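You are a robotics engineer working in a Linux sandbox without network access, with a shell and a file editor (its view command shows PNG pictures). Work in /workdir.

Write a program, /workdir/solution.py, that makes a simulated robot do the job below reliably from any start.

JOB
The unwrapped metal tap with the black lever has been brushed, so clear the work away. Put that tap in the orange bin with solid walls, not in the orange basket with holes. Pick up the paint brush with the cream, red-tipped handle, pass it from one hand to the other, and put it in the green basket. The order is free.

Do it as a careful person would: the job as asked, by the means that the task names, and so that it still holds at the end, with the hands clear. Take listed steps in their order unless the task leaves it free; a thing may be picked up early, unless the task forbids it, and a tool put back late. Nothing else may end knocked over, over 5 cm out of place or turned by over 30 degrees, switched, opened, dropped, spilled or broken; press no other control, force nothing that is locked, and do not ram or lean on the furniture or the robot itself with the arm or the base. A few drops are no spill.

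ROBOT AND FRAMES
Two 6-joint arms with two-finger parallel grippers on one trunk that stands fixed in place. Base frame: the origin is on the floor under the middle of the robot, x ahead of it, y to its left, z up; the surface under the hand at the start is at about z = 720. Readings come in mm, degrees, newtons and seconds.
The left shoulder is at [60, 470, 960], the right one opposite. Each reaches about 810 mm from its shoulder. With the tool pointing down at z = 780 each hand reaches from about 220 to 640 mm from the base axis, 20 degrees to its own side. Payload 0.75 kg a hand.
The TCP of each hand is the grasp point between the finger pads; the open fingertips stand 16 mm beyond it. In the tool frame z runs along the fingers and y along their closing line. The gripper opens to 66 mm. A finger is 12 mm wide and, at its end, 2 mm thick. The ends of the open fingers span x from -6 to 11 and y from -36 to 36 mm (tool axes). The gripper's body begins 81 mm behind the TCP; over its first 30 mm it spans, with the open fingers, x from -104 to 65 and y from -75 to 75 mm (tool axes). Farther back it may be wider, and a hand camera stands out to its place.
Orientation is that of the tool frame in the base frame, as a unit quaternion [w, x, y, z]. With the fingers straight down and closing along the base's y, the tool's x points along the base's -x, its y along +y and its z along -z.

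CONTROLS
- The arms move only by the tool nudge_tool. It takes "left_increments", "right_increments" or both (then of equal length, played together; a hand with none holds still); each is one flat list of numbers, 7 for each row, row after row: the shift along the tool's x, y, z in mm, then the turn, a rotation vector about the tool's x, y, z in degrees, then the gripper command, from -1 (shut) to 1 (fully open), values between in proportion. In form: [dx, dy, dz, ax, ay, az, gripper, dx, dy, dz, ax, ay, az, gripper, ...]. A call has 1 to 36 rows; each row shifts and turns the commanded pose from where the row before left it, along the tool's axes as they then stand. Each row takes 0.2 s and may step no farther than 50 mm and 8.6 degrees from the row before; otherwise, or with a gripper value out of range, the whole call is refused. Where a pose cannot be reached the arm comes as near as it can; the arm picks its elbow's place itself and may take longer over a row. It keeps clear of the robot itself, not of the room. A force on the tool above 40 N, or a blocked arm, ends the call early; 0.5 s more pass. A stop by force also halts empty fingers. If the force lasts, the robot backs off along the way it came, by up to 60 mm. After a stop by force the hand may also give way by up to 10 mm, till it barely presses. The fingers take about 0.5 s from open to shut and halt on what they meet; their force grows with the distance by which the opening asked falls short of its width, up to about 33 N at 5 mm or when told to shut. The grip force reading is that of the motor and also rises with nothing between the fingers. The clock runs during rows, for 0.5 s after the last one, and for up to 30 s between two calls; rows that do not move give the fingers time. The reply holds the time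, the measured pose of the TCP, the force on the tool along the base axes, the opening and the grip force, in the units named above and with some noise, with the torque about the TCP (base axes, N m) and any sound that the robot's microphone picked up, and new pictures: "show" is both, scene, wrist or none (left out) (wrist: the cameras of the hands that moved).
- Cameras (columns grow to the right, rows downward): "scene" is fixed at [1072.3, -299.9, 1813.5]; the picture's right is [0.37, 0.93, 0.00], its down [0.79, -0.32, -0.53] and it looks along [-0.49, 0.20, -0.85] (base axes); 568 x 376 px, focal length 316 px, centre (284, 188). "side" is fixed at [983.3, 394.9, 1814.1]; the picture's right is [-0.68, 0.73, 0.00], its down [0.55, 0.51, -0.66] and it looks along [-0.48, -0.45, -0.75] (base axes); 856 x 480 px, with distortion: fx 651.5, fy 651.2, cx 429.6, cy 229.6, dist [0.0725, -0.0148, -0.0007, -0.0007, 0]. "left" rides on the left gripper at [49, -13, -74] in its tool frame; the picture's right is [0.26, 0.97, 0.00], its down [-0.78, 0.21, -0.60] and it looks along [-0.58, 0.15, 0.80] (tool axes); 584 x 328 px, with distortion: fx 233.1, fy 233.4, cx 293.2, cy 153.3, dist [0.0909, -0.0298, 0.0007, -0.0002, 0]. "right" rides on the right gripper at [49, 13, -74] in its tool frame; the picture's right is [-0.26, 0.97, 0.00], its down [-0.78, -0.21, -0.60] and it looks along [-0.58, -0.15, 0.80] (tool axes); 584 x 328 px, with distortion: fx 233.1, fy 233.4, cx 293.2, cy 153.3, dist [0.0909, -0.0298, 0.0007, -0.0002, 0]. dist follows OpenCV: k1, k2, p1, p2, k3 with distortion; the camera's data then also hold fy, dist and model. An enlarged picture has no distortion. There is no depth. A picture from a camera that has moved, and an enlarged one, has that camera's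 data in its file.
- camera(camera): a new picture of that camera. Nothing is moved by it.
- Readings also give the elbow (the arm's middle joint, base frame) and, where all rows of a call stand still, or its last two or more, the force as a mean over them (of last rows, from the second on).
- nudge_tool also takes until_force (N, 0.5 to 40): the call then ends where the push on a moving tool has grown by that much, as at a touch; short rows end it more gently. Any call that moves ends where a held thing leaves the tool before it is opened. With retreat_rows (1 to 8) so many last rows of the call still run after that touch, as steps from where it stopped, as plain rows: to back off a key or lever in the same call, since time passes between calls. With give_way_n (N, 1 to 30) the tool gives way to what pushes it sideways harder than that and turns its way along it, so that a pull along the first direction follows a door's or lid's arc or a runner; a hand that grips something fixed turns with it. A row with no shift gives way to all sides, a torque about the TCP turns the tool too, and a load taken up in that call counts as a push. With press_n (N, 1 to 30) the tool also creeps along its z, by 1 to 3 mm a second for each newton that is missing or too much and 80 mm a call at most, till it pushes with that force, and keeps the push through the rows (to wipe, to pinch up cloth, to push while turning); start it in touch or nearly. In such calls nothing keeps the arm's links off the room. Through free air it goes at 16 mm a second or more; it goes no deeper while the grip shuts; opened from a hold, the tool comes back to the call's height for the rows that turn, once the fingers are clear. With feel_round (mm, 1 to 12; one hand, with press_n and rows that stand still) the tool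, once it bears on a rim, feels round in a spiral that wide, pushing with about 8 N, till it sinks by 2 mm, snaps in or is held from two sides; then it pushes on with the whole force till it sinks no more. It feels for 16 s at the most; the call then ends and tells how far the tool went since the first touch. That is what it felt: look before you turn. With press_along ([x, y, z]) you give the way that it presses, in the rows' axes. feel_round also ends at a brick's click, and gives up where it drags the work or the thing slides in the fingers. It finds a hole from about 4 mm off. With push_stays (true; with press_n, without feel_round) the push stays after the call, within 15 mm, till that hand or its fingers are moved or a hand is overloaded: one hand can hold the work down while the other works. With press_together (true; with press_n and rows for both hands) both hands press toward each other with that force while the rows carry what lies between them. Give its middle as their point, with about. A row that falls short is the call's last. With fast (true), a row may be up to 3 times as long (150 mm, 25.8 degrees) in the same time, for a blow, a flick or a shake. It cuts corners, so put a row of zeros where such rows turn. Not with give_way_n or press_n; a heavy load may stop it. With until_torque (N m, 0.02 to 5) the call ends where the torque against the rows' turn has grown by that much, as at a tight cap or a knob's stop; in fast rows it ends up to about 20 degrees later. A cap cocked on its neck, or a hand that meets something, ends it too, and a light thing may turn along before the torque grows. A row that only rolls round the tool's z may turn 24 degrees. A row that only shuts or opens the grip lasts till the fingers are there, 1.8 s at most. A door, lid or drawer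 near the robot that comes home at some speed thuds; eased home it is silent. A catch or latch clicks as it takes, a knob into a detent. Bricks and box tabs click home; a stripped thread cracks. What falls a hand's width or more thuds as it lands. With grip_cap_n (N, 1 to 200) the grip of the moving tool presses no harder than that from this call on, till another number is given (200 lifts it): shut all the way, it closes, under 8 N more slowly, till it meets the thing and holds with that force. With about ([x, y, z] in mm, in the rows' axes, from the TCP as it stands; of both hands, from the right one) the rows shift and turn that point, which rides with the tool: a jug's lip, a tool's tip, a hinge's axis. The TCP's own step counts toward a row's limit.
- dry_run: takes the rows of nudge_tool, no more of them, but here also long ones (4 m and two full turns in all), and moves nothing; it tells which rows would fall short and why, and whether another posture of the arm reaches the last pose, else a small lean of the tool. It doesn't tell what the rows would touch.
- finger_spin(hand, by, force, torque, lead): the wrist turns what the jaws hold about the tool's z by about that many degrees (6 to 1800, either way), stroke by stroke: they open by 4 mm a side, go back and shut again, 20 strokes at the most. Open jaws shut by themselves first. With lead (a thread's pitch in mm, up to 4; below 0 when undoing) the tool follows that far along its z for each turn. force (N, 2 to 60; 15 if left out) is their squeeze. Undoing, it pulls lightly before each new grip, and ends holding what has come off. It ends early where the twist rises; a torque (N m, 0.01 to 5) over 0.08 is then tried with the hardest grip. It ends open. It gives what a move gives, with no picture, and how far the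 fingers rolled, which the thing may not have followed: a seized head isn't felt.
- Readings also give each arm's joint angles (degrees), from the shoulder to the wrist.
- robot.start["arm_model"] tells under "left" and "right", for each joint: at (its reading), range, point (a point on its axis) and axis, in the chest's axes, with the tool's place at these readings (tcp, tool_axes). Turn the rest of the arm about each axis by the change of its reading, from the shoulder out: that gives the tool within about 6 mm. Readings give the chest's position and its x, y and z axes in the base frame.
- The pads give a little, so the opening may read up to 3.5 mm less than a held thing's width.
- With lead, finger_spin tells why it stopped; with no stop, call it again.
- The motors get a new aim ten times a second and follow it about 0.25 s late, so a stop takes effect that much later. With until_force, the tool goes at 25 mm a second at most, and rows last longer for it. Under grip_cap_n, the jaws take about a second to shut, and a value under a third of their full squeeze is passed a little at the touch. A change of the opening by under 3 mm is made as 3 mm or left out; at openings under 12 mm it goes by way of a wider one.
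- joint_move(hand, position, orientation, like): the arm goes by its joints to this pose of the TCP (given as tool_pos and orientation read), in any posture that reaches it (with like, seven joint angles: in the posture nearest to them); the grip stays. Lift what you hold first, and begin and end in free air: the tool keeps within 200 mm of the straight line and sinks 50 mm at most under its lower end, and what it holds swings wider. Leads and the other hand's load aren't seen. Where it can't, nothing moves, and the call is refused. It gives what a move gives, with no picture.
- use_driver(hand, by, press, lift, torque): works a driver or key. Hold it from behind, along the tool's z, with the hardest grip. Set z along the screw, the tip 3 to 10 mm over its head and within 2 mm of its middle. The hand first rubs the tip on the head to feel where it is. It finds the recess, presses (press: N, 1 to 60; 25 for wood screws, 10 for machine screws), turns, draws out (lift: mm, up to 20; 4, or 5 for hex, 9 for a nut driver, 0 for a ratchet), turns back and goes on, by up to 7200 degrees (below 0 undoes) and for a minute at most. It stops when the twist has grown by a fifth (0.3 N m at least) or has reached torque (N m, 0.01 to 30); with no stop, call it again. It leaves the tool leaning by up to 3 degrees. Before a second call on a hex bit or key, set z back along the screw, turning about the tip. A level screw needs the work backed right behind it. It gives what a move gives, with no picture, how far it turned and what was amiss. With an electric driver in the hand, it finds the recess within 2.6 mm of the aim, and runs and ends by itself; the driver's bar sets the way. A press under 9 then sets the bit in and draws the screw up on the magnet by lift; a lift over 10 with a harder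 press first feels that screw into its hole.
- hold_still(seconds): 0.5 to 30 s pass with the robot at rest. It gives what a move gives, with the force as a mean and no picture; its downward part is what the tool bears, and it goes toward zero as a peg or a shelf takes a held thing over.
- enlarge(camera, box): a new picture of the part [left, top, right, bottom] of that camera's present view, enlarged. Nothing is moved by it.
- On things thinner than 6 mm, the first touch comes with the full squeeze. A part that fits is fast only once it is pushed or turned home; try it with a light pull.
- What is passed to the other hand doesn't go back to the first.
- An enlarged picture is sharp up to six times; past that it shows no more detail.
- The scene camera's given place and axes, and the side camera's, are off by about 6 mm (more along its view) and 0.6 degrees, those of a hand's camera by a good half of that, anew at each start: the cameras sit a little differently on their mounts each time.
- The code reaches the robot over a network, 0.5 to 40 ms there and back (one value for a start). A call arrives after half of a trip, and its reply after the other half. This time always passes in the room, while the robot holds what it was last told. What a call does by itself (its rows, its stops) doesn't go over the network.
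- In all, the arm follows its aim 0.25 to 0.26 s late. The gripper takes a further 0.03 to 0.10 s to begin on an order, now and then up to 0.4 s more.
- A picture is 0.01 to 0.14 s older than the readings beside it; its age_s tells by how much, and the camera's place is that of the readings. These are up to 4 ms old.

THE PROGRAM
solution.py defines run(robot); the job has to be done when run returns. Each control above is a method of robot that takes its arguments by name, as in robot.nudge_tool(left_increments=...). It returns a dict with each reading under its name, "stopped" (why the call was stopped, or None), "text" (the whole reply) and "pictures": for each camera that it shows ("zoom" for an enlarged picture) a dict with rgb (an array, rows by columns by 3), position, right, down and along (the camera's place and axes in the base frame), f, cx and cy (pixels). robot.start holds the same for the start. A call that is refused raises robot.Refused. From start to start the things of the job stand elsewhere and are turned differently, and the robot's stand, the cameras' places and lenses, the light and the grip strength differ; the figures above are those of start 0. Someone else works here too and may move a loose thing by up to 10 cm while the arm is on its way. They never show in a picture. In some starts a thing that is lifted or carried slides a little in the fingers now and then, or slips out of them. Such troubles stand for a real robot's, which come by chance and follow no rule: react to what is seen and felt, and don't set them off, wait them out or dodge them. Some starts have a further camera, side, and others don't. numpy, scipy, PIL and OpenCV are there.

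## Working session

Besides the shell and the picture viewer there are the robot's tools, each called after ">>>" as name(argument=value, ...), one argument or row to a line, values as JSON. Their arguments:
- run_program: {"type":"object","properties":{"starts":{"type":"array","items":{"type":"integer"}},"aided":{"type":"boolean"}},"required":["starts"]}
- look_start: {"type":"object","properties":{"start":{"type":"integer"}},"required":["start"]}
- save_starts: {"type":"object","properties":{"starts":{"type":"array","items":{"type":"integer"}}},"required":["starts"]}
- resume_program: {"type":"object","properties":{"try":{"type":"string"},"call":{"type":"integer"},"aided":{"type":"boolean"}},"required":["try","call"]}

Start 0 reads:
time_s: 0.0
left_tool_pos: [280.9, 75.9, 1140.7]
left_orientation: [-0.003, 0.0, 1.0, 0.006]
left_wrist_force: [0.0, 0.6, -0.1]
left_wrist_torque: [-0.06, -0.04, -0.01]
left_finger_gap: 66.0
left_grip_force: 0.0
left_joint angles: [60.7, 26.9, 0.0, 35.3, 0.0, 118.6, 60.7]
left_elbow: [151.9, 305.0, 1200.1]
right_tool_pos: [301.7, -185.8, 1141.4]
right_orientation: [-0.003, -0.001, 1.0, -0.004]
right_wrist_force: [0.3, -0.3, 0.5]
right_wrist_torque: [-0.02, 0.0, 0.03]
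right_finger_gap: 66.0
right_grip_force: 0.1
right_joint angles: [49.7, 5.6, 0.0, 67.2, -0.1, 107.8, 49.5]
right_elbow: [117.0, -402.9, 1252.9]
chest position: [0.1, 0.1, 960.0]
chest axes: [[1.0, -0.0002, 0.0], [0.0002, 1.0, 0.0], [0.0, 0.0, 1.0]]
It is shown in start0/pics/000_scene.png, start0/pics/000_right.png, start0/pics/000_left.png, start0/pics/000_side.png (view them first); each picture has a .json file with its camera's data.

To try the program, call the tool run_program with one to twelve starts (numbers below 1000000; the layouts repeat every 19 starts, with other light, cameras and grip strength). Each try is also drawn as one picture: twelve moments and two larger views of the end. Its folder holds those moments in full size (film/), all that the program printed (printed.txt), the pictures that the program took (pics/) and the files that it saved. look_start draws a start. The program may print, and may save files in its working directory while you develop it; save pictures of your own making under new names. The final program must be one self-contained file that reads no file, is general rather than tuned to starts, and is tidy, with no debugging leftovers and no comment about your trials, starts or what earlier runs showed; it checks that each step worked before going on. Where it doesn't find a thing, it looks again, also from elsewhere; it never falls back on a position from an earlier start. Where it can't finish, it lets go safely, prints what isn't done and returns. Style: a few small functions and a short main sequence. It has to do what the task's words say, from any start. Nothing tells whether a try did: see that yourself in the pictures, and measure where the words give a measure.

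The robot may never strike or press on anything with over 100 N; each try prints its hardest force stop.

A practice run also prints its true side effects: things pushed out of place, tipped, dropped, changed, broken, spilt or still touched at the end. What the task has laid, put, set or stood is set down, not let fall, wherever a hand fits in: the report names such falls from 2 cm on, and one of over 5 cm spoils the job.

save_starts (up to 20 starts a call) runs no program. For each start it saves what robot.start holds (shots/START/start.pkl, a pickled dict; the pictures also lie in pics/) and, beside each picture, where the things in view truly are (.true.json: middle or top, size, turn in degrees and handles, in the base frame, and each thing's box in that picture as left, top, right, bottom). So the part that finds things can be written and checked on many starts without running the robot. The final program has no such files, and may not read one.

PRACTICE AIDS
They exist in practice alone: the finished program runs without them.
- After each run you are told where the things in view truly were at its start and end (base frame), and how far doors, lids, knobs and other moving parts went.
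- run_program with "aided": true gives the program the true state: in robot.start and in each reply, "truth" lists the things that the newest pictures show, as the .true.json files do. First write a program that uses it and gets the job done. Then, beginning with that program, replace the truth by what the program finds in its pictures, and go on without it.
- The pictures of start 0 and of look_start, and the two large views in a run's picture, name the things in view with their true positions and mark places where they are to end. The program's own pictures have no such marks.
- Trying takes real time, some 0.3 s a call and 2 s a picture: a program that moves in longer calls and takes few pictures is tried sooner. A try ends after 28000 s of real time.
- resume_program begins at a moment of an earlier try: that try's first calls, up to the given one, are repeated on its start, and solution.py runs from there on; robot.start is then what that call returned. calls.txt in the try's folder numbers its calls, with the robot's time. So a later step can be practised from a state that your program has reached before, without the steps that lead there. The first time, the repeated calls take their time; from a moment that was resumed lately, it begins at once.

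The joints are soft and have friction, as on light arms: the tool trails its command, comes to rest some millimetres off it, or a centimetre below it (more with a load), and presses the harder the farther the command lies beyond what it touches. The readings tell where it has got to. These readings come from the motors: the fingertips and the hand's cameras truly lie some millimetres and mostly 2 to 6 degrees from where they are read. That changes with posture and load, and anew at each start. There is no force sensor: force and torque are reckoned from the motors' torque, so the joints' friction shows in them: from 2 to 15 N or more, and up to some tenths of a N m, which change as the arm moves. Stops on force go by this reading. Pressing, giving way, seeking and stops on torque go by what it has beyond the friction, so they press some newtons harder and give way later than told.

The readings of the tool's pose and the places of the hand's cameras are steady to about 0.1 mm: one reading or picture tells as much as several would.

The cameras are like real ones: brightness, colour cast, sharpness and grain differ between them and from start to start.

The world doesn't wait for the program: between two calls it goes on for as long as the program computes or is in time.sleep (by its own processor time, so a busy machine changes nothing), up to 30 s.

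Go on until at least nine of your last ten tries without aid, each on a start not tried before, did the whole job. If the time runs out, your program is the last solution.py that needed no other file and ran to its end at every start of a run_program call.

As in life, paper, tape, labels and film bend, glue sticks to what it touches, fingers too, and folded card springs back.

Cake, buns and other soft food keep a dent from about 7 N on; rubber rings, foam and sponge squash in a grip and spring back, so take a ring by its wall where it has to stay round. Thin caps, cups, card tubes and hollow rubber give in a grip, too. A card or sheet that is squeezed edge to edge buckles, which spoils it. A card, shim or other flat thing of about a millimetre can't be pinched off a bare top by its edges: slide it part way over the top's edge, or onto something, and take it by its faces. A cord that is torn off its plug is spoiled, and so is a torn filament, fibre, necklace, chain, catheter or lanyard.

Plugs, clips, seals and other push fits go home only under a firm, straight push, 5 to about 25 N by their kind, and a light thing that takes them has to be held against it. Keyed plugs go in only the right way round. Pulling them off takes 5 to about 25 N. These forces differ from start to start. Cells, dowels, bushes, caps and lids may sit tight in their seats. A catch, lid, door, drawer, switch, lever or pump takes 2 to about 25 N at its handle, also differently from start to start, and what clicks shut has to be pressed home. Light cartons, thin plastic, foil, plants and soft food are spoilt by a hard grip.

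View /workdir/start0/pics/000_scene.png

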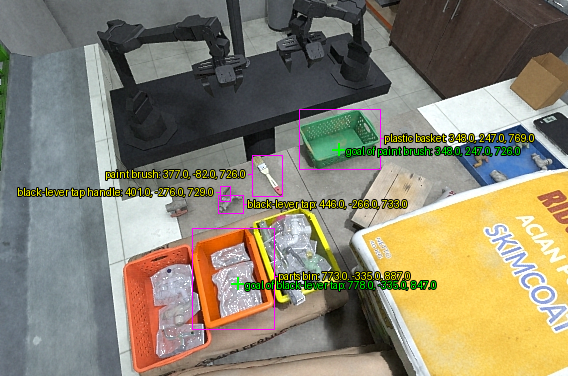

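View /workdir/start0/pics/000_right.png

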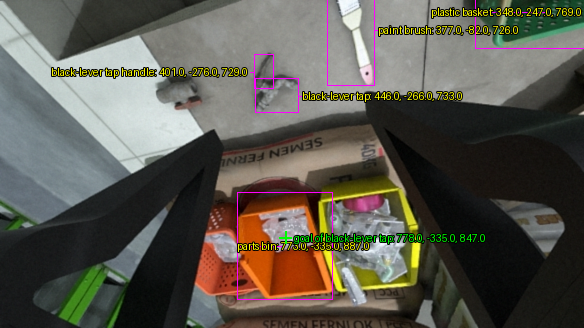

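View /workdir/start0/pics/000_left.png

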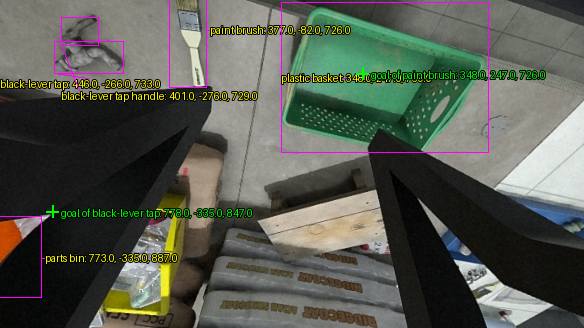

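View /workdir/start0/pics/000_side.png

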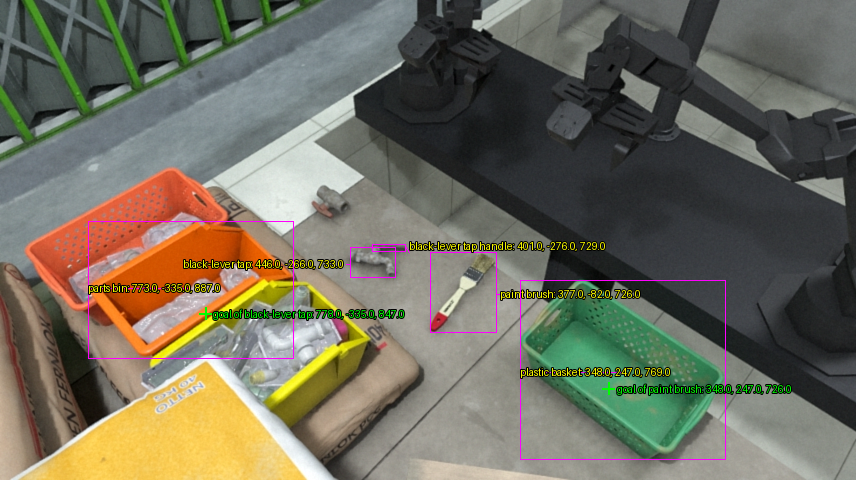

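```bash
cd /workdir; ls -laR . | head -60; for f in start0/pics/*.json; do echo $f; cat $f; echo; done; nproc; free -g; python3 -V; pip list 2>/dev/null
```

```text
.:
total 16
drwxr-xr-x  4 agent agent 4096 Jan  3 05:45 .
drwxr-xr-x 22 root  root  4096 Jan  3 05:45 ..
drwxr-xr-x  2 agent agent 4096 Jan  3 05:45 pics
drwxr-xr-x  3 agent agent 4096 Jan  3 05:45 start0

./pics:
total 8
drwxr-xr-x 2 agent agent 4096 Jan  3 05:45 .
drwxr-xr-x 4 agent agent 4096 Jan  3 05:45 ..

./start0:
total 12
drwxr-xr-x 3 agent agent 4096 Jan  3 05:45 .
drwxr-xr-x 4 agent agent 4096 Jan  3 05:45 ..
drwxr-xr-x 2 agent agent 4096 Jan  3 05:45 pics

./start0/pics:
total 1620
drwxr-xr-x 2 agent agent   4096 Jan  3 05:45 .
drwxr-xr-x 3 agent agent   4096 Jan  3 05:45 ..
-rw-r--r-- 1 agent agent    274 Jan  1  1970 000_left.json
-rw-r--r-- 1 agent agent 313032 Jan  1  1970 000_left.png
-rw-r--r-- 1 agent agent    275 Jan  1  1970 000_right.json
-rw-r--r-- 1 agent agent 286828 Jan  1  1970 000_right.png
-rw-r--r-- 1 agent agent    197 Jan  1  1970 000_scene.json
-rw-r--r-- 1 agent agent 396988 Jan  1  1970 000_scene.png
-rw-r--r-- 1 agent agent    274 Jan  1  1970 000_side.json
-rw-r--r-- 1 agent agent 630182 Jan  1  1970 000_side.png
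start0/pics/000_left.json
{"position": [232.7, 61.4, 1214.9], "right": [-0.2563, 0.9665, 0.0128], "down": [0.7796, 0.1989, 0.5938], "along": [0.5714, 0.1623, -0.8045], "f": 233.1, "cx": 293.2, "cy": 153.3, "fy": 233.4, "dist": [0.0909, -0.0298, 0.0007, -0.0002, 0], "model": "radial", "age_s": 0.039}
start0/pics/000_right.json
{"position": [252.7, -171.9, 1215.7], "right": [0.2538, 0.9672, -0.0103], "down": [0.78, -0.1984, 0.5935], "along": [0.572, -0.1587, -0.8048], "f": 233.1, "cx": 293.2, "cy": 153.3, "fy": 233.4, "dist": [0.0909, -0.0298, 0.0007, -0.0002, 0], "model": "radial", "age_s": 0.044}
start0/pics/000_scene.json
{"position": [1072.3, -299.9, 1813.5], "right": [0.3728, 0.9279, 0.0], "down": [0.7872, -0.3162, -0.5295], "along": [-0.4913, 0.1974, -0.8483], "f": 315.5, "cx": 284.0, "cy": 188.0, "age_s": 0.045}
start0/pics/000_side.json
{"position": [983.3, 394.9, 1814.1], "right": [-0.6812, 0.7321, 0.0], "down": [0.552, 0.5136, -0.6569], "along": [-0.4809, -0.4475, -0.754], "f": 651.5, "cx": 429.6, "cy": 229.6, "fy": 651.2, "dist": [0.0725, -0.0148, -0.0007, -0.0007, 0], "model": "radial", "age_s": 0.048}
2
               total        used        free      shared  buff/cache   available
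Mem:               3           0           3           0           0           3
Swap:              0           0           0
Python 3.13.15
```

>>> save_starts(
  starts=[0,1,2,3,4,5,6,7,8,9,10,11,12,13,14,15,16,17,18,19],
)

```text
shots/0: start.pkl, pics/000_scene.true.json, pics/000_right.true.json, pics/000_left.true.json, pics/000_side.true.json
shots/1: start.pkl, pics/000_scene.true.json, pics/000_right.true.json, pics/000_left.true.json, pics/000_side.true.json
shots/2: start.pkl, pics/000_scene.true.json, pics/000_right.true.json, pics/000_left.true.json, pics/000_side.true.json
shots/3: start.pkl, pics/000_scene.true.json, pics/000_right.true.json, pics/000_left.true.json, pics/000_side.true.json
shots/4: start.pkl, pics/000_scene.true.json, pics/000_right.true.json, pics/000_left.true.json, pics/000_side.true.json
shots/5: start.pkl, pics/000_scene.true.json, pics/000_right.true.json, pics/000_left.true.json, pics/000_side.true.json
shots/6: start.pkl, pics/000_scene.true.json, pics/000_right.true.json, pics/000_left.true.json, pics/000_side.true.json
shots/7: start.pkl, pics/000_scene.true.json, pics/000_right.true.json, pics/000_left.true.json, pics/000_side.true.json
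shots/8: start.pkl, pics/000_scene.true.json, pics/000_right.true.json, pics/000_left.true.json, pics/000_side.true.json
shots/9: start.pkl, pics/000_scene.true.json, pics/000_right.true.json, pics/000_left.true.json, pics/000_side.true.json
shots/10: start.pkl, pics/000_scene.true.json, pics/000_right.true.json, pics/000_left.true.json, pics/000_side.true.json
shots/11: start.pkl, pics/000_scene.true.json, pics/000_right.true.json, pics/000_left.true.json, pics/000_side.true.json
shots/12: start.pkl, pics/000_scene.true.json, pics/000_right.true.json, pics/000_left.true.json, pics/000_side.true.json
shots/13: start.pkl, pics/000_scene.true.json, pics/000_right.true.json, pics/000_left.true.json, pics/000_side.true.json
shots/14: start.pkl, pics/000_scene.true.json, pics/000_right.true.json, pics/000_left.true.json, pics/000_side.true.json
shots/15: start.pkl, pics/000_scene.true.json, pics/000_right.true.json, pics/000_left.true.json, pics/000_side.true.json
shots/16: start.pkl, pics/000_scene.true.json, pics/000_right.true.json, pics/000_left.true.json, pics/000_side.true.json
shots/17: start.pkl, pics/000_scene.true.json, pics/000_right.true.json, pics/000_left.true.json, pics/000_side.true.json
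shots/18: start.pkl, pics/000_scene.true.json, pics/000_right.true.json, pics/000_left.true.json, pics/000_side.true.json
shots/19: start.pkl, pics/000_scene.true.json, pics/000_right.true.json, pics/000_left.true.json, pics/000_side.true.json
```

```bash
cd /workdir; ls -R shots | head -40; python3 -c "
import numpy, scipy, cv2, PIL; print(numpy.__version__, scipy.__version__, cv2.__version__, PIL.__version__)"; python3 -c "import matplotlib"; python3 -c "import sklearn"; python3 -c "import torch"; which gcc cc g++
```

```text
shots:
0
1
10
11
12
13
14
15
16
17
18
19
2
3
4
5
6
7
8
9

shots/0:
pics
start.pkl

shots/0/pics:
000_left.json
000_left.png
000_left.true.json
000_right.json
000_right.png
000_right.true.json
000_scene.json
000_scene.png
000_scene.true.json
000_side.json
000_side.png
000_side.true.json

2.3.5 1.16.1 4.12.0 12.3.0Traceback (most recent call last):
  File "<string>", line 1, in <module>
    import matplotlib
ModuleNotFoundError: No module named 'matplotlib'
Traceback (most recent call last):
  File "<string>", line 1, in <module>
    import sklearn
ModuleNotFoundError: No module named 'sklearn'
Traceback (most recent call last):
  File "<string>", line 1, in <module>
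    import torch
ModuleNotFoundError: No module named 'torch'
which: no gcc in (/usr/local/sbin:/usr/local/bin:/usr/sbin:/usr/bin:/sbin:/bin)
which: no cc in (/usr/local/sbin:/usr/local/bin:/usr/sbin:/usr/bin:/sbin:/bin)
which: no g++ in (/usr/local/sbin:/usr/local/bin:/usr/sbin:/usr/bin:/sbin:/bin)
```

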